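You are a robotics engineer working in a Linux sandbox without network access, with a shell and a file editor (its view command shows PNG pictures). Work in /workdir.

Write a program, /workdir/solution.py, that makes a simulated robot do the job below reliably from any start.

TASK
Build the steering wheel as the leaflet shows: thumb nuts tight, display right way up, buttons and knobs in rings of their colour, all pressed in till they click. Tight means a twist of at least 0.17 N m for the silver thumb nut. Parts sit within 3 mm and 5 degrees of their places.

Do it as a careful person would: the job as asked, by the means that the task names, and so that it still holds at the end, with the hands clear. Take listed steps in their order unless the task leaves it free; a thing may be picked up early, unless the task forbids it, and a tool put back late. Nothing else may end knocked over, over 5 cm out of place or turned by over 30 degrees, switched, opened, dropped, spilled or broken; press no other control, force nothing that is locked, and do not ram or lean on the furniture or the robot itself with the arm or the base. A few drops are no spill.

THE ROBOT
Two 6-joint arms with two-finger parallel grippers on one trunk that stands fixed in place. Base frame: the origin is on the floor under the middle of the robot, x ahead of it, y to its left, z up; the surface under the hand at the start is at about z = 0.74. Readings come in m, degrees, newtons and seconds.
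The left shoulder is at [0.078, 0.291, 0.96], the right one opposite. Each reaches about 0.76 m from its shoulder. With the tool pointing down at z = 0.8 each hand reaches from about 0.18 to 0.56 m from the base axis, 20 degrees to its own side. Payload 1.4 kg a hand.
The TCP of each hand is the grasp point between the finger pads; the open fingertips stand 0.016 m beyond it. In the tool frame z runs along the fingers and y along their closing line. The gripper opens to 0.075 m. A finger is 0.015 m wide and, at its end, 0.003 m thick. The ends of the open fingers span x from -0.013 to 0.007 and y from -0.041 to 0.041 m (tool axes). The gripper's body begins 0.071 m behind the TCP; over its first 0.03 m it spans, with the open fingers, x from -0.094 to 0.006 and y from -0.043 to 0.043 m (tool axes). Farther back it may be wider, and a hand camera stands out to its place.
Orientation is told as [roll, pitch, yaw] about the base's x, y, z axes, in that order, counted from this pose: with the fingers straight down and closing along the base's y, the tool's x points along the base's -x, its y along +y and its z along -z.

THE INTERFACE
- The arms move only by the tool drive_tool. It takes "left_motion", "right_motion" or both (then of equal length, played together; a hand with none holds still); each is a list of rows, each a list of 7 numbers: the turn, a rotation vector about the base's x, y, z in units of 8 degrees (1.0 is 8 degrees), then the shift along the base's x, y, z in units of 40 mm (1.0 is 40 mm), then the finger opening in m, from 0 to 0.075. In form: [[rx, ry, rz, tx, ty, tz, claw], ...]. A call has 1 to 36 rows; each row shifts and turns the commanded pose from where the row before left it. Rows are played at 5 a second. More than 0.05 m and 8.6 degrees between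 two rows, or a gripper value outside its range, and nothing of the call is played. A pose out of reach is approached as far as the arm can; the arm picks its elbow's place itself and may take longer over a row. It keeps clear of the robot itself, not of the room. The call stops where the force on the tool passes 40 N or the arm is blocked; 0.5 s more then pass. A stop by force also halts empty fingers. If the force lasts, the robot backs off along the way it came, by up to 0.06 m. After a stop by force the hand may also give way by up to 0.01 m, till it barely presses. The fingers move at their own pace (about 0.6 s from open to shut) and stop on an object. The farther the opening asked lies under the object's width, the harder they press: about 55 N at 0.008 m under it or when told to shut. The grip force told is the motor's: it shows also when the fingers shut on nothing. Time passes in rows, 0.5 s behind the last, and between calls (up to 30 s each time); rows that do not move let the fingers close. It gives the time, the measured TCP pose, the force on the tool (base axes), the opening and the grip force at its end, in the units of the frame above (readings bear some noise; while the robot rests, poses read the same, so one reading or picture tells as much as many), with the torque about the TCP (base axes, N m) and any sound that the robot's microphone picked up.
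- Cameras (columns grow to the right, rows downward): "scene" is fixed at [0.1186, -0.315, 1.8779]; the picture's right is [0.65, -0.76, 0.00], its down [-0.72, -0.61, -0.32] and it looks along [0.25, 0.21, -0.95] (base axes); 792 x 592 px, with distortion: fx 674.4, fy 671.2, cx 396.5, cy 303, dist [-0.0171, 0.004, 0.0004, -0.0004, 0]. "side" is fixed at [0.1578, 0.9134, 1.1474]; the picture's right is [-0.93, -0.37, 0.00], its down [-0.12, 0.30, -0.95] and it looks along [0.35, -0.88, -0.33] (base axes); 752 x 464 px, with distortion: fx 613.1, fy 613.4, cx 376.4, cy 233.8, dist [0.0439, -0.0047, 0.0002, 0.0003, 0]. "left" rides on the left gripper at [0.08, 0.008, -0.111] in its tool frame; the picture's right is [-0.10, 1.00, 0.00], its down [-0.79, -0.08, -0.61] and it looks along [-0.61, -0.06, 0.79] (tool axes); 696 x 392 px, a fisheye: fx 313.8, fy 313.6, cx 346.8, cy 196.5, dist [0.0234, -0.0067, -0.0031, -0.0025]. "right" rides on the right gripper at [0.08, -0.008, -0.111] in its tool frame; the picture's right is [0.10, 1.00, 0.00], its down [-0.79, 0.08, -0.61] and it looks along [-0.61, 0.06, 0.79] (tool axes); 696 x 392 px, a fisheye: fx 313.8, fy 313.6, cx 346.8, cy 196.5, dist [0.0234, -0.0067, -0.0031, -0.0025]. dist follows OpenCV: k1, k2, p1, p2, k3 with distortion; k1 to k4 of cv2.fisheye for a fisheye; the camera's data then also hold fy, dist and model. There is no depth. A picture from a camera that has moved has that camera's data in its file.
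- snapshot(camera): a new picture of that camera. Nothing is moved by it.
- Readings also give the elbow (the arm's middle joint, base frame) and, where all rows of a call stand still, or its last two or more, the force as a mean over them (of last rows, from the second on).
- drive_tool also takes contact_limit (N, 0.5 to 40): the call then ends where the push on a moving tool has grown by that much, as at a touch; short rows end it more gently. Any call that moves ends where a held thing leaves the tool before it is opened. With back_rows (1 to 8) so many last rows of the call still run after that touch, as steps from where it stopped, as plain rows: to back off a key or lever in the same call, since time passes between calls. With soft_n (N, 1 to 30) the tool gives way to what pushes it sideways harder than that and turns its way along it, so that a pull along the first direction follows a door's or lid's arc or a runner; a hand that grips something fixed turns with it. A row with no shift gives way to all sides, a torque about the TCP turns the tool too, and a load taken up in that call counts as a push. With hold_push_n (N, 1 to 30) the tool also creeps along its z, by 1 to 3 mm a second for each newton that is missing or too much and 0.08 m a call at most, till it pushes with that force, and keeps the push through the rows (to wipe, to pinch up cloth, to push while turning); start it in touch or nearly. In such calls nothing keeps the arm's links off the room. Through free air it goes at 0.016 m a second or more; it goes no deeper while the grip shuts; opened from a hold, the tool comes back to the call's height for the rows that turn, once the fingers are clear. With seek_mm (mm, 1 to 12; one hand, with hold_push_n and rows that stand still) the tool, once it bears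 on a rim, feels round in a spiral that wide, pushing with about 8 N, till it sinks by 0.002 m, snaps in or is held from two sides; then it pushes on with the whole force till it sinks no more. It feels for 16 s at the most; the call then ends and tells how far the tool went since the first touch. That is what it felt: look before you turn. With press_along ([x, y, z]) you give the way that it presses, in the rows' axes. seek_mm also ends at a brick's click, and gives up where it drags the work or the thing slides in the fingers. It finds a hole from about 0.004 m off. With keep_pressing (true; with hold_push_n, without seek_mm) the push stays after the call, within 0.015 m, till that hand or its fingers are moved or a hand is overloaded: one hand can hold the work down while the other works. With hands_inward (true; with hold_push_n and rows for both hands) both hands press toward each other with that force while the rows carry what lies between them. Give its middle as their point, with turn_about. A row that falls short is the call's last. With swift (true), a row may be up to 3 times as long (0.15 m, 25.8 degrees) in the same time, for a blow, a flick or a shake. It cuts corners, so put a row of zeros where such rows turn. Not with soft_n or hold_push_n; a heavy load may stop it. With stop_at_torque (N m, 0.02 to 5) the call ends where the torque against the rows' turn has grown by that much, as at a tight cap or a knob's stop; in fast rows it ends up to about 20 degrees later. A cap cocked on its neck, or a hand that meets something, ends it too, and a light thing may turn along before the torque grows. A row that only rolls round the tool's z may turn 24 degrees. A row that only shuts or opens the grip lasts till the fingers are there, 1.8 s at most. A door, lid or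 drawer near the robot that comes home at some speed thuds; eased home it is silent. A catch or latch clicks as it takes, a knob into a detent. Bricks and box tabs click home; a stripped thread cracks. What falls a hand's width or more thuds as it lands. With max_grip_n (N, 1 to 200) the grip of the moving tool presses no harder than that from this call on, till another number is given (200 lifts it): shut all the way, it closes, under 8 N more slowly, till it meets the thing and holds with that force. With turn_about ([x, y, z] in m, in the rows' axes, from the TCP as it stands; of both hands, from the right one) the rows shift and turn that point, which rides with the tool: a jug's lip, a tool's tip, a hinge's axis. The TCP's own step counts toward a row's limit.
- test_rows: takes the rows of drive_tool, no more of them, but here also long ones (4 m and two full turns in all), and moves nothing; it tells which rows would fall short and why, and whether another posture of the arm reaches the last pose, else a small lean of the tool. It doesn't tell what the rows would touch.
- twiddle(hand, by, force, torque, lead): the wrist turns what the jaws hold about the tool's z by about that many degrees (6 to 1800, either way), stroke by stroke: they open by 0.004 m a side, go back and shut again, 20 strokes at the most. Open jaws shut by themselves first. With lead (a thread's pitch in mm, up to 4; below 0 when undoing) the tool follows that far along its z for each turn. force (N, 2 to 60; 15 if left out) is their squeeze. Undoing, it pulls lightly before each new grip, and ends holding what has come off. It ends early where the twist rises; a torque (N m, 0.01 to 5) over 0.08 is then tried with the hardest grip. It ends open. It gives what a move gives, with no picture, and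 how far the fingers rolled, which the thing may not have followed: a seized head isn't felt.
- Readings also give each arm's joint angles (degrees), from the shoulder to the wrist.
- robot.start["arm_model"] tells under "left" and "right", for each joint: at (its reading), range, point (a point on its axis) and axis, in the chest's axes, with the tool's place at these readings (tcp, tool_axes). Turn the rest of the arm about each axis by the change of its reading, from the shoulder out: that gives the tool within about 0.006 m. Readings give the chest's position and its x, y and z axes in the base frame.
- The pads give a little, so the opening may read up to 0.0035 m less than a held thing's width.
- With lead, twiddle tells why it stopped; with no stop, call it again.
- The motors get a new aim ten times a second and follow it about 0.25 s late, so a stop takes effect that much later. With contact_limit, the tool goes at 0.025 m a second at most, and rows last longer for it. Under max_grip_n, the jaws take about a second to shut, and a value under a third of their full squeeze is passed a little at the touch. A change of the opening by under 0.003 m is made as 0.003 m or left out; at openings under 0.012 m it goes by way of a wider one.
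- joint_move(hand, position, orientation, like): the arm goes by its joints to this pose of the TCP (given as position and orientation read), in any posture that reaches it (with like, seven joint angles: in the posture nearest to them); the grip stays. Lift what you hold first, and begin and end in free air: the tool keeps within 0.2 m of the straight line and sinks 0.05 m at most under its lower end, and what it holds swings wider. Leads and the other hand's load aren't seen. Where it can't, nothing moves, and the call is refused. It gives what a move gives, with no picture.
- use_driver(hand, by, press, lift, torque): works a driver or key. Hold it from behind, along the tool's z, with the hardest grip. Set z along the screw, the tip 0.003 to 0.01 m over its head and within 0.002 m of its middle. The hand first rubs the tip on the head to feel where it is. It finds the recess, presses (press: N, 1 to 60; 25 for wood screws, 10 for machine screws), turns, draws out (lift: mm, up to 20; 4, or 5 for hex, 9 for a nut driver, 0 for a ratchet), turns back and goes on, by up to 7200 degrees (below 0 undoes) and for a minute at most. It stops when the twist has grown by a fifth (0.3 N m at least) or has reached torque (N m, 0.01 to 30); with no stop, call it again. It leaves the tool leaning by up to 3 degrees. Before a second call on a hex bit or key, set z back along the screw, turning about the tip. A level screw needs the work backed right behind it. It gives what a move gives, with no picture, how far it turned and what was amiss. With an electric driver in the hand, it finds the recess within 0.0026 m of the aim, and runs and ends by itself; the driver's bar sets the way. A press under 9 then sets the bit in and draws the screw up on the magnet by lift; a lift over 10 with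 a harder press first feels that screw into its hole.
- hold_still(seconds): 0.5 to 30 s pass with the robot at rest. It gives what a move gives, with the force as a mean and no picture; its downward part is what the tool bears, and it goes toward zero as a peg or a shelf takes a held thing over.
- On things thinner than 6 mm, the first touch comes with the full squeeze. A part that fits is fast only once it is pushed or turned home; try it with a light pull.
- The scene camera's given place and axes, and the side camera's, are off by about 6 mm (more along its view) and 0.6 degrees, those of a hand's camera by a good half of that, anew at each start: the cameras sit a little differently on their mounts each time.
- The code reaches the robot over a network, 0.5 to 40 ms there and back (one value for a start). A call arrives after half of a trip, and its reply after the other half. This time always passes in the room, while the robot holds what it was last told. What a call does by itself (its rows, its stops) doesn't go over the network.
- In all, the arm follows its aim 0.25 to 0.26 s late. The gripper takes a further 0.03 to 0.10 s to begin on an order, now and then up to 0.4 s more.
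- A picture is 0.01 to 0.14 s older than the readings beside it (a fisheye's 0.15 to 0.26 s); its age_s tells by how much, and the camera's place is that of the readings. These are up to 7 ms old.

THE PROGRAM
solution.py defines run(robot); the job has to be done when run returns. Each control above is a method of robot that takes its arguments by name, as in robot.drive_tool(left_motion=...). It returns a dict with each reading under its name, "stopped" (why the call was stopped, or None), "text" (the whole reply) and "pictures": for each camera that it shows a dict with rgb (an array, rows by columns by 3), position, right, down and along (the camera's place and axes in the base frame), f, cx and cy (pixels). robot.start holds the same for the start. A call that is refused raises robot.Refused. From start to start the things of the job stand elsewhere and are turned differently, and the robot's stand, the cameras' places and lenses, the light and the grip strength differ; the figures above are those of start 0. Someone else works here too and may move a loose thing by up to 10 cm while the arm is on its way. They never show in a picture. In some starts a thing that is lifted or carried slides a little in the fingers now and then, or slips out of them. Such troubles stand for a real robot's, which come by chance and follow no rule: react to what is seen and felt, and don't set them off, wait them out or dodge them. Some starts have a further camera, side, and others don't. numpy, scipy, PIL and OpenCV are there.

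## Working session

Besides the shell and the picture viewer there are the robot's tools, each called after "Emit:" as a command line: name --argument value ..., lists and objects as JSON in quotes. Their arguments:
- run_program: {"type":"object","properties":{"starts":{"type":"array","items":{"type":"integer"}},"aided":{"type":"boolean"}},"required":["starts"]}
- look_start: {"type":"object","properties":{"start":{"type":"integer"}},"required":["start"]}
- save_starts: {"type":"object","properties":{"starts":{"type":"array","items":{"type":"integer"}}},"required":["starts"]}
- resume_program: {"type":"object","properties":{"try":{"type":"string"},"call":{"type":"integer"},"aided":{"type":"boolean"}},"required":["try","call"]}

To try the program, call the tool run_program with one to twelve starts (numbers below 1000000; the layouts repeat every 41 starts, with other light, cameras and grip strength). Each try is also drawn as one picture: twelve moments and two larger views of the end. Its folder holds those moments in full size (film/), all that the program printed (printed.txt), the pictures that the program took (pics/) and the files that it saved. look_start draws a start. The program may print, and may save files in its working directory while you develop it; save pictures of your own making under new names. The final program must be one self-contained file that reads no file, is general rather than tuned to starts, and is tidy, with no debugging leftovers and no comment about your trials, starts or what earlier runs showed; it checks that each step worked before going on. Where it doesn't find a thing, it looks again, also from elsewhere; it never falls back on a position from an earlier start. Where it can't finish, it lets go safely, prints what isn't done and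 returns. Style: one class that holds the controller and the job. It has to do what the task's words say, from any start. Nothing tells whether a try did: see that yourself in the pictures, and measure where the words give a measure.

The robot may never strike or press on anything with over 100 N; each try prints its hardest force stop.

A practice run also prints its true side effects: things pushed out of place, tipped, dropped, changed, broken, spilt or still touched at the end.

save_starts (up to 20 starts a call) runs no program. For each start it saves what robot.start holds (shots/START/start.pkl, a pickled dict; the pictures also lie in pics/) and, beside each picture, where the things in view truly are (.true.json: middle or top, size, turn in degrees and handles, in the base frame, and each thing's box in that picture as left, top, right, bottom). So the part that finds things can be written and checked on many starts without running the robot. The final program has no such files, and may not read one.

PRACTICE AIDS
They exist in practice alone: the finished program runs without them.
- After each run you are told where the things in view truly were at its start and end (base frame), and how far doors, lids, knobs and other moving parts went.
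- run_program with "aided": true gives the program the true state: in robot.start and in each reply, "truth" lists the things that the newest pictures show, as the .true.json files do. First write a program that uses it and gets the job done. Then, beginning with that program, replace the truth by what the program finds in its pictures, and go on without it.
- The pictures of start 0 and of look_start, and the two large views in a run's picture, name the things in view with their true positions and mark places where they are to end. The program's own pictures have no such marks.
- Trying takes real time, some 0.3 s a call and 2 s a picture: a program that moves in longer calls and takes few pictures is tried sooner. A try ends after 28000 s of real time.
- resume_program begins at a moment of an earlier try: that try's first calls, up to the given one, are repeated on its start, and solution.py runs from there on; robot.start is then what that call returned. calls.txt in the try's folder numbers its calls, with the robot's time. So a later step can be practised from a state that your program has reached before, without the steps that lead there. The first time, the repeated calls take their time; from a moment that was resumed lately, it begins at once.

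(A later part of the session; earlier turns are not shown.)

```bash
cd /workdir && cat src/p8_job.py
```

```text
    # ------------------------------------------------------------ moving

    def angles_for(self, hand, T):
        """What the joints read when the tool truly is at T; rather than stretch the elbow straight, the tool leans a little."""
        outward = spin("z", heading(T[:3, 3] - shoulder_of(hand)))
        leans = pose(carry(T, PAD)) @ outward @ spin("y", -np.arange(0, 12, 0.2)) @ outward.T @ pose(-carry(T, PAD))
        angles = arm_angles(hand, leans @ T) - self.joint_error(hand)
        return angles[np.argmax(np.minimum(angles[:, 2], LOWEST_ANGLES[2] + 0.02))]

    def told_for(self, hand, T):
        return arm_pose(hand, self.angles_for(hand, T))[0]

    def drive(self, hand, path, trust=0.0, **options):
        """Plays a row for each of these read poses. Trust says how far the reading at the end tells where the arm rests."""
        steps = np.array([step_between(A, B) for A, B in zip([self.aim[hand], *path], path)])
        rows = np.column_stack([np.degrees(steps[:, 3:]) / 8, steps[:, :3] / 0.04, np.full(len(path), self.opening[hand])])
        self.parked.discard(hand)
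        for first in range(0, len(rows), 36):
            self.take_reading(self.robot.drive_tool(**{hand + "_motion": rows[first:first + 36].tolist()}, **options))
            if self.reading["stopped"] or any("out of reach" in key for key in self.reading):
                trust = 1.0
                break
        self.aim[hand] = nudge(path[-1], trust * step_between(path[-1], told_tool(self.reading, hand)))
        if self.held and self.held["hand"] == hand and self.reading[hand + "_grip_width"] < 0.55 * self.held["width"]:
            name = self.held["part"]["name"]
            self.let_go(self.where(name))
            self.known.discard(name)
            raise Trouble(f"the {name} slipped out of the fingers")
        return self.reading

    def glide(self, hand, T, pace=0.12, trust=0.7, **options):
        """Goes straight to a true pose; pace is the share of a full row that each row may take."""
        step = step_between(self.aim[hand], self.told_for(hand, T))
        path = [nudge(self.aim[hand], share * step) for share in eased(row_length(step) / pace)]
        return self.drive(hand, path + path[-1:], trust, **options)

    def sink(self, hand, T, pace=0.12):
        """Glides down to a true pose, but no farther than to a firm touch."""
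        return self.glide(hand, T, pace, contact_limit=15)

    def obstacles(self, but=()):
        boxes = list(self.blocks)
        for name in sorted(self.known - set(but)):
            if self.carrier[name] is None:
                boxes += boxes_of(self.things[name]["shape"], self.where(name))
        return boxes

    def spikes(self):
        return carry(self.where("jig"), self.things["jig"]["spikes"]) if "jig" in self.known else np.zeros((1, 3))

    def gap_to_robot(self, hand, poses, points):
        """How far these points on the tool stay off the robot, truly and as its readings have it."""
        told = arm_pose(hand, arm_angles(hand, poses) - self.joint_error(hand))[0]
        return np.minimum(clearance(poses, points, ROBOT_BOXES, 0.03), clearance(told, points, ROBOT_BOXES, 0.03))

    def travel(self, hand, T):
        """Goes to a true pose by way of the joints, rising and swinging out as far as it takes to clear everything."""
        points = np.concatenate(gripper_points(self.opening[hand]))
        if self.held and self.held["hand"] == hand:
            part = self.held["part"]
            points = np.concatenate([points, carry(self.value[part["name"]], corners_of(part["shape"])[::3])])
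        boxes, ends, error = self.obstacles(), np.array([self.tool(hand), T]), self.joint_error(hand)
        best, floor = None, ends[:, 2, 3].min()
        for height, bulge in itertools.product(np.arange(floor, max(floor + 0.01, 1.02), 0.02), (0.0, 0.06)):
            raised = [self.angles_for(hand, shift(z=max(height - end[2, 3], 0.0)) @ end) for end in ends]
            halfway = arm_pose(hand, np.mean(raised, 0) + error)[0]
            halfway[:2, 3] += bulge * unit(halfway[:3, 3] - shoulder_of(hand))[:2]
            corners = np.array([self.angles[hand], raised[0], arm_angles(hand, halfway) - error, raised[1], self.angles_for(hand, T)])
            corners[1:] = np.clip(corners[1:], LOWEST_ANGLES + 0.02, HIGHEST_ANGLES - 0.02)
            legs = [np.linspace(a, b, int(np.degrees(abs(b - a)).max() / 3) + 2)[1:] for a, b in zip(corners, corners[1:])]
            crossing = arm_pose(hand, np.concatenate([corners[1:2], *legs[1:3]]) + error)[0]
            gap = min(clearance(crossing, points, boxes).min(), lowest(crossing, points).min() - TABLE,
                      gap_to_spikes(crossing, self.opening[hand], self.spikes()).min(),
                      self.gap_to_robot(hand, crossing, points).min() * 3)
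            if best is None or gap > best[0] + 1 * MM:
                best = gap, legs
            if gap > 0.025:
                break
        way = [self.aim[hand], *arm_pose(hand, np.concatenate(best[1]))[0]]
        steps = [step_between(A, B) for A, B in zip(way, way[1:])]
        ends = np.cumsum([row_length(step) for step in steps])
        places = np.interp(eased(ends[-1] / 0.9) * ends[-1], np.r_[0, ends], np.arange(len(way)))
        path = [nudge(way[index], (place - index) * steps[index])
                for place, index in zip(places, np.minimum(places.astype(int), len(steps) - 1))]
        if self.drive(hand, path + path[-1:], 0.4)["stopped"]:
            raise Trouble("the arm was stopped on its way")

    def grasp(self, hand, opening):
        self.opening[hand] = min(opening, WIDE_OPEN)
        return self.drive(hand, [self.aim[hand]])[hand + "_grip_width"]

    def park(self, hand):
        if hand not in self.parked:
            self.travel(hand, tool_pose((0.17, 0.56 * side_of(hand), 0.97), 70 * side_of(hand), 8))
            self.parked.add(hand)

    def rise(self, hand, height, pace=0.4):
        self.glide(hand, shift(z=height) @ self.tool(hand), pace)

    def push(self, hand, force, rows=6, **options):
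        """Presses straight down with this force."""
        return self.drive(hand, [self.aim[hand]] * rows, 1.0, hold_push_n=force, press_along=[0, 0, -1], **options)

    def touch_down(self, hand, distance, force=3):
        """Comes to rest gently on what lies about this far below."""
        self.push(hand, force, int(distance / 0.003) + 4)

    def press(self, hand, most):
        """Presses straight down from a touch, ever harder until a click or this force, and lets up again.
        The wrist is soft, so each joint is aimed beyond its place by as much as it gives under that force."""
        start, clicks = self.aim[hand], self.clicks
        angles = arm_angles(hand, start)
        give = GIVE * [np.cross(axis, origin - carry(start, PAD))[2] for origin, axis in arm_pose(hand, angles)[1]]
        for force in range(6, most + 1, 6):
            self.drive(hand, arm_pose(hand, angles + np.outer((force - 3, force, force), give))[0])
            if self.clicks > clicks or self.reading["stopped"]:
                break
        step = step_between(self.aim[hand], start)
        self.drive(hand, [nudge(self.aim[hand], share * step) for share in eased(row_length(step) / 0.5)], 1.0)

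    # ------------------------------------------------------------ planning

    def ease(self, hand, poses, openings, boxes):
        """How easily the hand takes each of these poses: 1 with room to spare, below 0 not at all."""
        error = self.joint_error(hand)
        room = np.minimum(*(joint_room(arm_angles(hand, shift(z=rise) @ poses) - error) for rise in (0.0, 0.035)))
        result = np.minimum(room / 16, 1.0)
        sizes = np.round(np.broadcast_to(openings, len(poses)) / 0.003)
        for size in np.unique(sizes[result > 0]):
            chosen = (result > 0) & (sizes == size)
            tools, (fingers, body) = poses[chosen], gripper_points(size * 0.003)
            finger_gap = np.minimum(clearance(shift(z=3 * MM) @ tools, fingers, boxes, 0.005), lowest(tools, fingers) - TABLE + 3 * MM)
            body_gap = np.minimum.reduce([clearance(tools, body, boxes, 0.016), lowest(tools, body) - TABLE,
                                          gap_to_spikes(tools, size * 0.003, self.spikes()) - 3 * MM, self.gap_to_robot(hand, tools, body)])
            result[chosen] = np.minimum.reduce([result[chosen], finger_gap / 0.004, body_gap / 0.015])
        return result

    def costs(self, hand, places, ways, boxes, spare=SPARE, least=0.1):
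        """What it costs to hold a part at each place in each of these ways, with the fingers open by spare more."""
        poses = (places[:, None] @ ways["poses"]).reshape(-1, 4, 4)
        ease = self.ease(hand, poses, opening_for(poses, np.tile(ways["widths"], len(places)), spare), boxes)
        cost = 1.5 * (1 - ease) ** 2 + 0.06 * abs(arm_angles(hand, poses)[:, 5]) + np.where(ease > least, 0.0, np.inf)
        return cost.reshape(len(places), len(ways["poses"]))

    def taking_costs(self, hand, part, places, ways, boxes):
        """The same for a part's own holds, which are made for a part that stands level or for a round one that lies."""
        suits = np.where(ways["lying"], lies(part, places)[:, None], places[:, 2:3, 2] > 0.97)
        return np.where(suits, self.costs(hand, places, ways, boxes) + ways["fault"], np.inf)

    def seats(self, part):
        return self.seat_of(part) @ spin("z", part["turns"])

    def seating_costs(self, hand, part, ways, boxes):
        """What it costs to seat a part in each of its turns and each of these ways."""
        raised = {**ways, "poses": shift(z=overhang(ways)) @ ways["poses"]}
        engages = (ways["poses"][:, 2, 2] < -0.22) & (overhang(ways) < part["depth"] - 1.5 * MM)
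        return np.where(engages, self.costs(hand, self.seats(part), raised, boxes, 0.008, 0.22), np.inf)

    def assembly(self, part):
        """Boxes around all that is built before a part's turn."""
        earlier = self.parts[:[item["name"] for item in self.parts].index(part["name"])]
        return [box for item in earlier if item["kind"] != part["kind"] or item["kind"] == "plate"
                for box in boxes_of(item["shape"], self.seat_of(item))]

    def free_places(self, part):
        """Poses on bare bench, among the other things and in reach, in which a part may be laid down."""
        points, corners = GRID[::6, ::6].reshape(-1, 3), corners_of(part["shape"])
        size = np.linalg.norm(corners[:, :2], axis=1).max()
        boxes = self.obstacles([part["name"]]) + self.assembly(self.parts[-1]) + ROBOT_BOXES
        room = cv2.distanceTransform(self.bare.astype(np.uint8), cv2.DIST_L2, 5)[::6, ::6].ravel() * GRID_STEP
        room = np.minimum(room, clearance(pose(points), np.zeros((1, 3)), boxes, 0.2))
        reach = np.min([abs(np.linalg.norm((points - shoulder_of(hand))[:, :2], axis=1) - 0.33) for hand in HANDS], axis=0)
        merit = np.where((room > 0.022 + 0.3 * size) & (reach < 0.25), np.minimum(room - size, 0.045) - reach / 10, -np.inf)
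        rests = [spin("z", yaw) @ rest for rest in (part["rests"][index] for index in part["lay"])
                 for yaw in ((0,) if is_round(part) and not lies(part, rest) else range(0, 360, 20))]
        places = []
        while len(places) < 24 * len(rests) and merit.max() > -np.inf:
            point = points[merit.argmax()]
            places += [pose(point) @ rest for rest in rests]
            merit[np.linalg.norm(points - point, axis=1) < 0.055] = -np.inf
        places = np.array(places).reshape(-1, 4, 4)
        return places[clearance(places, np.concatenate([corners, corners / 2]), boxes) > 0.014]

    def stopovers(self, part, boxes):
        """Free places for a part, and what it costs to bring it from each to its seat, with one more stop at most."""
        places, ways, tables = self.free_places(part), part["holds"], []
        for hand in HANDS:
            seating, useful = self.seating_costs(hand, part, ways, boxes).min(0), ways["lying"].copy()
            for cost in (seating + ways["fault"], ways["fault"] + 0.3 * self.random.random(len(seating))):
                useful[np.argsort(cost)[:40]] = True
            tables.append((self.taking_costs(hand, part, places, some(ways, useful), boxes), seating[useful]))
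        taking, seating = (np.concatenate(column, -1) for column in zip(*tables))
        onward = (taking + (taking + seating).min(1, keepdims=True)).min(0, initial=np.inf) + DETOUR
        return places, (taking + np.minimum(seating, onward)).min(1) + DETOUR

    def plan(self, part, aside, favourite=None):
        """The hand and the hold to take a part with, for its seat or for a place from which it is easier to; None if there is none."""
        T, now = self.resting(part), self.obstacles([part["name"]])
        later, options = now + self.assembly(part) * aside, []

        def offer(hand, ways, costs, straight):
            costs = costs + 0.3 * (favourite == other(hand))
            for failed_hand, failed in self.failed_holds[part["name"]]:
                costs += 0.4 * (failed_hand == hand) * (np.linalg.norm((T @ ways["poses"] - failed) * (1, 1, 1, 30), axis=(1, 2)) < 0.7)
            if len(costs):
                options.append({**some(ways, costs.argmin()), "hand": hand, "cost": costs.min(), "straight": straight})

        def cheapest():
            return min(options, key=lambda option: option["cost"], default={"cost": np.inf})

        taking = {hand: self.taking_costs(hand, part, T[None], part["holds"], now)[0] for hand in HANDS}
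        for hand in HANDS * (not aside):
            offer(hand, part["holds"], taking[hand] + self.seating_costs(hand, part, part["holds"], now).min(0), True)
        if cheapest()["cost"] > DETOUR + 0.4 and min(costs.min() for costs in taking.values()) < np.inf:
            places, remaining = self.stopovers(part, later)
            for hand in HANDS:
                best = np.argsort(taking[hand])[:min(60, np.isfinite(taking[hand]).sum())]
                laying = self.costs(hand, places, some(part["holds"], best), later) + remaining[:, None]
                offer(hand, some(part["holds"], best), taking[hand][best] + laying.min(0, initial=np.inf), False)
        if cheapest()["cost"] > 2.2 and "core" in part:
            ways = rough_holds(part, T, top_under(T[:3, 3], self.tops())[0])
            for hand in HANDS:
                offer(hand, ways, self.costs(hand, T[None], ways, now)[0] + ways["fault"] + 2.0, False)
        return cheapest() if cheapest()["cost"] < np.inf else None

    def plan_load(self, aside):
        """Where to take the held part: a free place, or None for its seat."""
        hand, part = self.held["hand"], self.held["part"]
        way, boxes = self.load_way(), self.obstacles() + self.assembly(part) * aside
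        straight = self.seating_costs(hand, part, way, boxes).min() if self.held["square"] and not aside else np.inf
        if straight < 1.0:
            return None
        places, remaining = self.stopovers(part, boxes)
        laying = self.costs(hand, places, way, boxes)[:, 0] + np.minimum(remaining, 9.0)
        if min(straight, laying.min(initial=np.inf)) == np.inf:
            raise Trouble(f"the {part['name']} is held askew")
        return None if straight < laying.min(initial=np.inf) else places[laying.argmin()]

    def plan_drag(self, part):
        """The hand, its first pose and its way for dragging a part, and where that part will end as it trails behind."""
        T, boxes, corners = self.resting(part), self.obstacles([part["name"]]), corners_of(part["shape"])
        top, long = np.r_[self.centre(part)[:2], carry(T, corners)[:, 2].max()], is_long(part)
        drags, options = [], []
        for angle, length, sign in itertools.product(range(0, 360, 15), (0.03, 0.05, 0.07), (1, -1)[:1 + long]):
            move = carry(spin("z", angle), (length, 0, 0))
            lead = sign * unit(T[:3, 0] * (1, 1, 0)) * 0.028 if long else unit(move) * 0.5 * max(corners[:, 0].max() - 0.012, 0.0)
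            tail, path = top - lead, []
            for spot in np.linspace(top + lead, top + lead + move, 8):
                tail = spot - unit(spot - tail) * 2 * np.linalg.norm(lead)
                path.append(pose(spot) @ spin("z", long * (heading(spot - tail) - heading(lead))) @ pose(-top - lead) @ T)
            gaps = clearance(np.array(path), corners, boxes, 0.004)
            if gaps.min() >= gaps[0] and unit(lead) @ unit(move) > -0.4:
                for hand in HANDS:
                    out = (path[-1][:3, 3] - shoulder_of(hand)) * (1, 1, 0)
                    effort = abs(np.linalg.norm(out) - 0.35) + 0.07 * long * abs(unit(out) @ path[-1][:3, 1])
                    drags.append((effort + 0.01 * self.random.random(), hand, top + lead, move, path[-1]))
        leans = touching(tool_pose((0, 0, 0), *combinations(range(0, 360, 15), range(-20, 51, 10), range(-70, 71, 10))))
        for effort, hand, spot, move, end in sorted(drags, key=lambda drag: drag[0])[:16]:
            costs = self.costs(hand, pose(np.linspace(spot, spot + move, 3)), {"poses": leans, "widths": np.zeros(len(leans))}, boxes, 0.0)
            costs = costs.max(0) + leans[:, 2, 2]
            options.append((costs.min() + 30 * effort, hand, pose(spot) @ leans[costs.argmin()], move, end))
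        best = min(options, key=lambda option: option[0], default=[np.inf])
        if best[0] == np.inf:
            raise Trouble(f"no hand reaches the {part['name']}")
        return best[1:]

    def load_way(self):
        return one_way(inverse(self.value[self.held["part"]["name"]]), self.held["width"])

    def is_hemmed_in(self, part):
        """Whether what is built before a part's turn would cover it or make it hard to take."""
        gone = [item["name"] for item in self.parts if item["kind"] != part["kind"]] + [part["name"]]
        now, built, T = self.obstacles(gone), self.assembly(part), self.resting(part)
        rough = rough_holds(part, T, top_under(T[:3, 3], self.tops())[0]) if "core" in part else some(part["holds"], [])

        def easiest(boxes):
            return min(np.r_[self.taking_costs(hand, part, T[None], part["holds"], boxes)[0],
                             self.costs(hand, T[None], rough, boxes)[0] + rough["fault"] + DETOUR].min() for hand in HANDS)

        return clearance(T[None], corners_of(part["shape"]), built)[0] < 0.002 or easiest(now + built) >= max(easiest(now) + 0.3, 1.0)
```

```bash
cd /workdir && cat src/p9_steps.py
```

```text
    # ------------------------------------------------------------ taking and laying down

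    def locate(self, part, aside):
        """Looks closely at a part with the hand that is to take it, and gives the plan for that."""
        if part["name"] not in self.known:
            self.search([part])
        if part["name"] not in self.known:
            raise Trouble(f"the {part['name']} is nowhere to be seen")
        way, looked = self.plan(part, aside), []
        hand = way["hand"] if way else min(HANDS, key=lambda hand: np.linalg.norm(self.centre(part) - shoulder_of(hand)))
        while hand not in looked:
            looked.append(hand)
            self.take_turn(hand)
            self.inspect(hand, part)
            way = self.plan(part, aside, hand)
            hand = way["hand"] if way else hand
        self.take_turn(hand)
        return way

    def approach(self, hand, name, hold, opening):
        """Brings the tool to just over a pose on a thing, looking at that thing on the way down."""
        def above(height):
            T = self.resting(self.things[name]) @ hold
            return pose(height * unit(UP - T[2, 1] * T[:3, 1])) @ T

        self.opening[hand] = min(opening, WIDE_OPEN)
        self.travel(hand, above(0.045))
        for height in (0.022, 0.011):
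            if not self.see(hand, name):
                raise Trouble(f"the {name} does not show under the fingers")
            self.sink(hand, above(height), 0.15)
        return above

    def pick(self, part, way):
        """Takes a part in the planned way, lifts it and sees how it sits in the fingers."""
        name, hand, hold = part["name"], way["hand"], self.resting(part) @ way["poses"]
        opening = float(opening_for(hold, way["widths"]))
        self.failed_holds[name].append((hand, hold))
        above = self.approach(hand, name, way["poses"], opening)
        self.sink(hand, above(0.0))
        if self.tool(hand)[2, 3] > above(0.007)[2, 3]:
            raise Trouble(f"the fingers met something beside the {name}")
        source, width = self.resting(part), self.grasp(hand, 0.0)
        in_hand = inverse(self.tool(hand)) @ source
        if not 0.8 * part["holds"]["widths"].min() - 1 * MM < width < 1.1 * way["widths"] + 3 * MM:
            self.grasp(hand, opening)
            raise Trouble(f"the fingers did not shut on the {name}")
        self.believe(name, in_hand, spread_of(1.5, 1.5, 1.5, 2, 3, 2), hand)
        self.held = {"hand": hand, "part": part, "width": width, "source": source, "taken at": self.tool(hand), "square": False}
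        if source[2, 3] > TABLE + 0.018 and "blocks" in part:
            self.blocks.append(box_around(carry(source, at_height(part["blocks"], 0) * MM), heading(source[:3, 0])))
        self.rise(hand, 0.035, 0.3)
        self.held["width"] = self.reading[hand + "_grip_width"]
        view, square = self.snap(hand), squared(part, in_hand, self.held["width"])
        if square is not None:
            to_beat = -1.0 if alike(part, in_hand, square) else self.measure(view, name)["merit"] - 0.1
            self.believe(name, square, spread_of(1.5, 1.0, 1.5, 1.5, 3, 1.5), hand)
            self.held["square"] = self.measure(view, name)["merit"] > to_beat
        if not self.held["square"]:
            self.believe(name, in_hand, spread_of(1.5, 1.5, 1.5, 3, 3, 3), hand)
        self.observe(view, name, SLIDE if self.held["square"] else spread_of(3, 3, 3, 12, 12, 12))
        self.failed_holds[name].pop()
        self.clicked.discard(name)

    def drag(self, part):
        """Draws a part that no hand can take into easier reach, with the shut fingers on its top."""
        name, T = part["name"], self.resting(part)
        hand, start, move, end = self.plan_drag(part)
        self.take_turn(hand)
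        self.approach(hand, name, inverse(T) @ start, 0.0)
        self.touch_down(hand, 0.013)
        self.glide(hand, pose(move) @ self.tool(hand), 0.1, 1.0, hold_push_n=6, press_along=[0, 0, -1])
        self.rise(hand, 0.04)
        self.believe(name, end, spread_of(20, 20, 3, 5, 5, 20))

    def load_at(self, T, height=0.0):
        """The tool's pose that puts the held part this high over the pose T."""
        return shift(z=height) @ T @ inverse(self.value[self.held["part"]["name"]])

    def let_go(self, T):
        """The held part is at T from now on."""
        self.believe(self.held["part"]["name"], T, spread_of(3, 3, 3, 3, 3, 5), anchor=self.held["hand"] + " fingers")
        self.held = None

    def release(self, T):
        hand, width = self.held["hand"], self.held["width"]
        self.let_go(T)
        self.grasp(hand, width + 0.011)
        self.rise(hand, 0.04)

    def lay_down(self, place):
        """Sets the held part down at this pose, by feel."""
        hand, name = self.held["hand"], self.held["part"]["name"]
        self.travel(hand, self.load_at(place, 0.03))
        self.observe(self.snap(hand), name, SLIDE)
        self.sink(hand, self.load_at(place, 0.012))
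        self.touch_down(hand, 0.012, 1.5)
        self.release(place)

    # ------------------------------------------------------------ seating

    def see_base(self, view):
        return self.observe(view, self.base(), spread_of(0.6, 0.6, 0.3, 0.2, 0.2, 0.5))

    def look_at_work(self, hand):
        """Measures the held part and the work in one view, and tells whether the work showed."""
        view, name = self.snap(hand), self.held["part"]["name"]
        self.loosen(name, spread_of(0.2, 0.1, 0.2, 0.2, 0.4, 0.2))
        self.observe(view, name, SLIDE)
        return self.see_base(view)

    def height_over_seat(self):
        """How high the held part is over its seat, as read and as seen; the arm may be bent by a load, so nothing is learnt."""
        hand, part = self.held["hand"], self.held["part"]
        value, spread = dict(self.value), self.spread.copy()
        read = self.where(part["name"])[2, 3] - self.seat_of(part)[2, 3]
        self.loosen(hand + " play", np.eye(6) * PLAY ** 2)
        self.look_at_work(hand)
        seen = self.where(part["name"])[2, 3] - self.seat_of(part)[2, 3]
        self.value, self.spread = value, spread
        return (read + seen) / 2

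    def insert(self):
        """Brings the held part over its seat and lets it find its way in."""
        hand, part, clicks = self.held["hand"], self.held["part"], self.clicks
        name, depth, plate = part["name"], part["depth"], part["kind"] == "plate"
        proud = 0.0 if plate else max(part["proud"], overhang(self.load_way())[0])
        twist = spin("z", part["turns"][self.seating_costs(hand, part, self.load_way(), self.obstacles()).argmin()])

        def above(height):
            """A leaning tool slides forward when it touches, so it aims a little short."""
            T = self.load_at(self.seat_of(part) @ twist, depth + height)
            return shift(*-4 * MM * T[:2, 2] * np.linalg.norm(T[:2, 2])) @ T

        def is_in():
            return self.clicks > clicks or self.height_over_seat() < proud + (0.4 if plate else 0.55) * (depth - proud)

        top = max(0.04, self.seat_of(part)[2, 3] + 0.085 - (above(0.0) @ self.value[hand + " camera"])[2, 3])
        self.travel(hand, above(top))
        self.brought.add(name)
        for width in (5, 7, 9):
            seen = self.look_at_work(hand)
            for height in (top / 2, 0.009):
                self.sink(hand, above(height), 0.15)
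                seen |= self.look_at_work(hand)
            if not seen:
                self.distrust(hand)
                raise Trouble(f"the seat of the {name} does not show")
            for _ in range(3):
                self.sink(hand, above(0.004), 0.05)
                miss = step_between(self.where(name), above(0.004) @ self.value[name])
                if np.linalg.norm(miss[:2]) < 1 * MM:
                    break
            if np.linalg.norm(miss[:2]) > 4 * MM or np.linalg.norm(miss[3:]) > math.radians(9):
                raise Trouble(f"the {name} cannot be brought over its seat")
            self.touch_down(hand, depth - proud + 0.004)
            if is_in():
                return
            self.push(hand, 8, 2, seek_mm=width)
            if is_in():
                return
            self.push(hand, 2)
            self.rise(hand, max(above(0.7 * top)[2, 3] - self.tool(hand)[2, 3], 0.005), 0.15)
        raise Trouble(f"the {name} does not go in")

    def seat(self):
        """Seats the held part, tries to press it home at once, and lets it go."""
        hand, part, clicks = self.held["hand"], self.held["part"], self.clicks
        self.insert()
        if part["kind"] in CLICKING and self.clicks == clicks:
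            self.press(hand, 30)
        if self.clicks > clicks:
            self.clicked.add(part["name"])
        self.push(hand, 2)
        self.release(self.where(part["name"]))
        return hand

    def seen_at_seat(self, hand, part):
        """How far a part is seen from its seat, in the room's axes; None where it does not show there."""
        view = self.snap(hand)
        self.see_base(view)
        view["camera"], seat = self.where(hand + " camera"), self.seat_of(part)
        screens, doubt = self.screens(view, part["name"]), spread_of(0.6, 0.6, 4, 1.5, 1.5, 1)
        fits = [fit_shape(view, part["shape"], seat, doubt, screens, 6, shift(z=z) @ seat) for z in np.arange(0, 0.013, 0.003)]
        fit = max(fits, key=lambda fit: fit["share"])
        return step_between(seat, fit["pose"]) if fit["share"] > part["shows"] and fit["count"] > 15 else None

    def confirm(self, hand, part):
        """Counts a part as seated if it is seen down at its seat, from where the hand is or from elsewhere; gives its height there."""
        name = part["name"]
        if name in self.seated:
            self.seated.remove(name)
        self.known.add(name)
        self.believe(name, self.seat_of(part), spread_of(0.5, 0.5, 0.3, 0.15, 0.15, 1), anchor=self.base())
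        for yaw in (None, 50, -50):
            if yaw is not None:
                self.look_at(hand, self.seat_of(part)[:3, 3], yaw, 20, 0.17 + np.linalg.norm(corners_of(part["shape"]), axis=1).max())
            off = self.seen_at_seat(hand, part)
            if off is not None and off[2] < part["proud"] + 3 * MM:
                self.seated.append(name)
                return off[2]
        raise Trouble(f"the {name} does not sit at its seat")

    def press_home(self, part):
        """Presses on a seated part with the shut fingers until it clicks, and gives the hand that did."""
        point, clicks = self.seat_of(part)[:3, 3] + corners_of(part["shape"])[:, 2].max() * UP, self.clicks
        leans = touching(tool_pose((0, 0, 0), *combinations(ANY_TURN, range(-12, 51, 6))))
        way = {"poses": leans, "widths": np.zeros(len(leans))}
        costs = {hand: self.costs(hand, pose([point + 4 * MM * UP]), way, self.obstacles(), 0.0)[0] + 3 * leans[:, 2, 2]
                 + 0.2 * (hand in self.parked) for hand in HANDS}
        hand = min(HANDS, key=lambda hand: costs[hand].min())
        if costs[hand].min() == np.inf:
            raise Trouble(f"no hand can press the {part['name']}")
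        on_base = inverse(self.where(self.base())) @ pose(point) @ leans[costs[hand].argmin()]
        self.take_turn(hand)
        self.approach(hand, self.base(), on_base, 0.0)
        self.touch_down(hand, 0.011)
        if self.clicks == clicks:
            self.press(hand, 54)
        if self.clicks > clicks:
            self.clicked.add(part["name"])
        self.rise(hand, 0.045)
        return hand

    # ------------------------------------------------------------ tightening

    def plan_strokes(self, part):
        """The hand, its hold on a nut that is on its stud, and the yaw about which it can turn that nut and by how much."""
        boxes, options = self.obstacles([part["name"]]), []
        for hand, hold in itertools.product(HANDS, holds([((0, 0), 0, 22, 0)], [4], range(2, 57, 4))["poses"]):
            place = pose(self.seat_of(part)[:3, 3])
            yaws = heading(place[:3, 3] - shoulder_of(hand)) + np.arange(-115, 116, 5)
            free = self.ease(hand, place @ spin("z", yaws) @ hold, 0.036, boxes) > 0.4
            for good, run in itertools.groupby(zip(yaws, free), lambda pair: pair[1]):
                span = [yaw for yaw, _ in run]
                merit = min(span[-1] - span[0], 180) + 200 * -hold[2, 2] - 30 * (hand in self.parked)
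                if good and span[-1] - span[0] >= 20:
                    options.append((merit, hand, hold, np.mean(span), min(span[-1] - span[0], 180) / 2))
        if not options:
            raise Trouble(f"no hand can turn the {part['name']}")
        return max(options, key=lambda option: option[0])[1:]

    def tighten(self, part):
        """Runs a nut down stroke by stroke, and tightens it until it holds well over the twist that is asked."""
        hand, hold, middle, most = self.plan_strokes(part)
        rate = 14 * min(1.0, 0.1 / (0.06 + 0.22 * np.linalg.norm(hold[:2, 2])))
        squeeze, yaw, turned, tight = 0.018, middle, 0.0, False

        def at(angle):
            return pose(self.seat_of(part)[:3, 3]) @ spin("z", angle) @ hold

        def swing(start, end, opening, wait, pace=rate, trust=0.0, **options):
            self.opening[hand] = opening
            shares = np.r_[np.zeros(wait), eased(abs(end - start) / pace), [1.0] * (trust > 0)]
            self.drive(hand, [self.told_for(hand, at(start + share * (end - start))) for share in shares], trust, swift=True, **options)
            return (start + end) / 2 + wrap(heading(self.tool(hand)[:3, 1]) - heading(at((start + end) / 2)[:3, 1]))

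        def twists(opening, enough=np.inf):
            """The greatest twist at the wrist after any of some short steps."""
            steps, found = middle + np.linspace(1, -1, 5) * min(20, most), []
            swing(yaw, steps[0], 0.036, 1, trust=0.4)
            for start, end in zip(steps, steps[1:]):
                reached = swing(start, end, opening, 3 * (not found), 5)
                found.append(self.reading[hand + "_torque"][2])
                if found[-1] > enough:
                    break
            return reached, max(found)

        def holds_the_nut():
            return self.reading[hand + "_grip_width"] > 0.0193 and self.reading[hand + "_gripper_force"] > 5

        self.take_turn(hand)
        self.approach(hand, self.base(), inverse(self.where(self.base())) @ at(yaw), 0.036)
        self.sink(hand, at(yaw))
        yaw, idle = twists(0.036)
        while turned < 11 * 360 and not tight:
            half = most if turned > 80 else min(most, 25)
            swing(yaw, middle + half, 0.036, 1, trust=0.4)
            yaw = swing(middle + half, middle - half, squeeze, 2, stop_at_torque=0.3)
            turned += max(middle + half - yaw, 20)
            if self.reading[hand + "_grip_width"] < squeeze + 0.5 * MM and not holds_the_nut():
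                break
            squeeze += np.clip((self.reading[hand + "_gripper_force"] - 24) * 0.07 * MM, -0.5 * MM, 0.5 * MM)
            if self.reading["stopped"] or turned > 6.3 * 360:
                yaw, twist = twists(squeeze - 3.5 * MM, idle + 0.3)
                tight = twist > idle + 0.3 and holds_the_nut()
        self.grasp(hand, 0.036)
        self.rise(hand, 0.04)
        if self.confirm(hand, part) > 3 * MM or not tight:
            raise Trouble(f"the {part['name']} is not tight")

    # ------------------------------------------------------------ the job

    def recover(self):
        """Gets the hands clear, and lays down what they hold: at a free place, or else where it was taken."""
        for hand in HANDS:
            if hand not in self.parked:
                self.rise(hand, 0.04)
        if self.held:
            try:
                place = self.plan_load(True)
            except Trouble:
                place = self.held["source"]
                if self.costs(self.held["hand"], place[None], self.load_way(), [], 0.0, -0.3).min() == np.inf:
                    place = self.held["taken at"] @ self.value[self.held["part"]["name"]]
            self.lay_down(place)

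    def set_down(self):
        """Sets the held part down on whatever is under it."""
        for _ in range(3):
            self.touch_down(self.held["hand"], 0.06)
        self.release(self.where(self.held["part"]["name"]))

    def attempt(self, action, *arguments):
        """Tells whether an action went without trouble."""
        try:
            action(*arguments)
        except (Trouble, self.robot.Refused) as trouble:
            print(f"Trouble: {trouble}.")
            return False
        return True

    def advance(self, part, aside):
        """Moves a part on by one step: within reach, to a better place, or to its seat and fast."""
        name = part["name"]
        if name not in self.seated:
            way = self.locate(part, aside)
            if np.linalg.norm(self.where(name)[:3, 3] - self.seat_of(part)[:3, 3]) < part["proud"] + 3 * MM:
                hand = min(HANDS, key=lambda hand: hand in self.parked)
            elif way is None:
                return self.drag(part)
            else:
                self.pick(part, way)
                place = self.plan_load(aside)
                if place is not None:
                    return self.lay_down(place)
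                hand = self.seat()
            self.confirm(hand, part)
        if part["kind"] == "nut":
            self.tighten(part)
        elif part["kind"] in CLICKING and name not in self.clicked:
            height = self.confirm(self.press_home(part), part)
            self.presses.append(name)
            if name not in self.clicked and (self.presses.count(name) < 3 or height > 1 * MM):
                raise Trouble(f"the {name} did not click")
        self.done.append(name)

    def work_on(self, part, aside=False):
        """Advances a part and tells whether that went well; if not, gets ready for another try."""
        went_well = self.attempt(self.advance, part, aside)
        if not went_well and not any(self.attempt(self.recover) for _ in range(3)) and self.held:
            self.set_down()
        return went_well

    def survey(self):
        self.search(self.fixtures + self.parts)
        if "jig" not in self.known:
            raise Trouble("the jig is nowhere to be seen")
        corners = np.concatenate([carry(self.where(name), corners_of(self.things[name]["shape"])) for name in self.known])
        among = np.zeros(self.bare.shape, np.uint8)
        cv2.fillConvexPoly(among, cv2.convexHull(((corners - GRID[0, 0])[:, :2] / GRID_STEP).astype(np.int32)), 1)
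        self.bare &= among > 0

    def fit(self, parts):
        """Fits the parts of one step, in any order; one that gives trouble waits for the others."""
        waiting = [(part, 18) for part in parts if part["name"] not in self.done]
        while waiting:
            part, patience = waiting.pop(0)
            went_well = self.work_on(part)
            if part["name"] not in self.done and patience > 0:
                waiting.insert(0 if went_well else len(waiting), (part, patience - (1 if went_well else 2)))
            elif part["name"] not in self.done and part["kind"] == "plate":
                raise Trouble(f"the {part['name']} could not be fitted")

    def check_over(self):
        """Looks at the small parts once more; one that is not at its seat is not done."""
        for part in self.parts:
            if part["kind"] != "plate" and part["name"] in self.done:
                hand = min(HANDS, key=lambda hand: hand in self.parked)
                if not self.attempt(self.confirm, hand, part):
                    self.done.remove(part["name"])

    def build(self):
        self.survey()
        for part in self.parts[1:]:
            for _ in range(4):
                if part["name"] not in self.known or not self.is_hemmed_in(part):
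                    break
                self.work_on(part, aside=True)
        for _, step in itertools.groupby(self.parts, lambda part: part["name"] if part["kind"] == "plate" else part["kind"]):
            self.fit(step)
        self.check_over()
        self.fit(self.parts)

    def run(self):
        self.attempt(self.build)
        if self.held:
            self.attempt(self.set_down)
        for hand in HANDS:
            if not self.attempt(self.park, hand):
                self.attempt(self.rise, hand, 0.1)
        missing = [part["name"] for part in self.parts if part["name"] not in self.done]
        print("Not done: " + ", ".join(missing) + "." if missing else "The steering wheel is built.")


def run(robot):
    WheelBuilder(robot).run()
```

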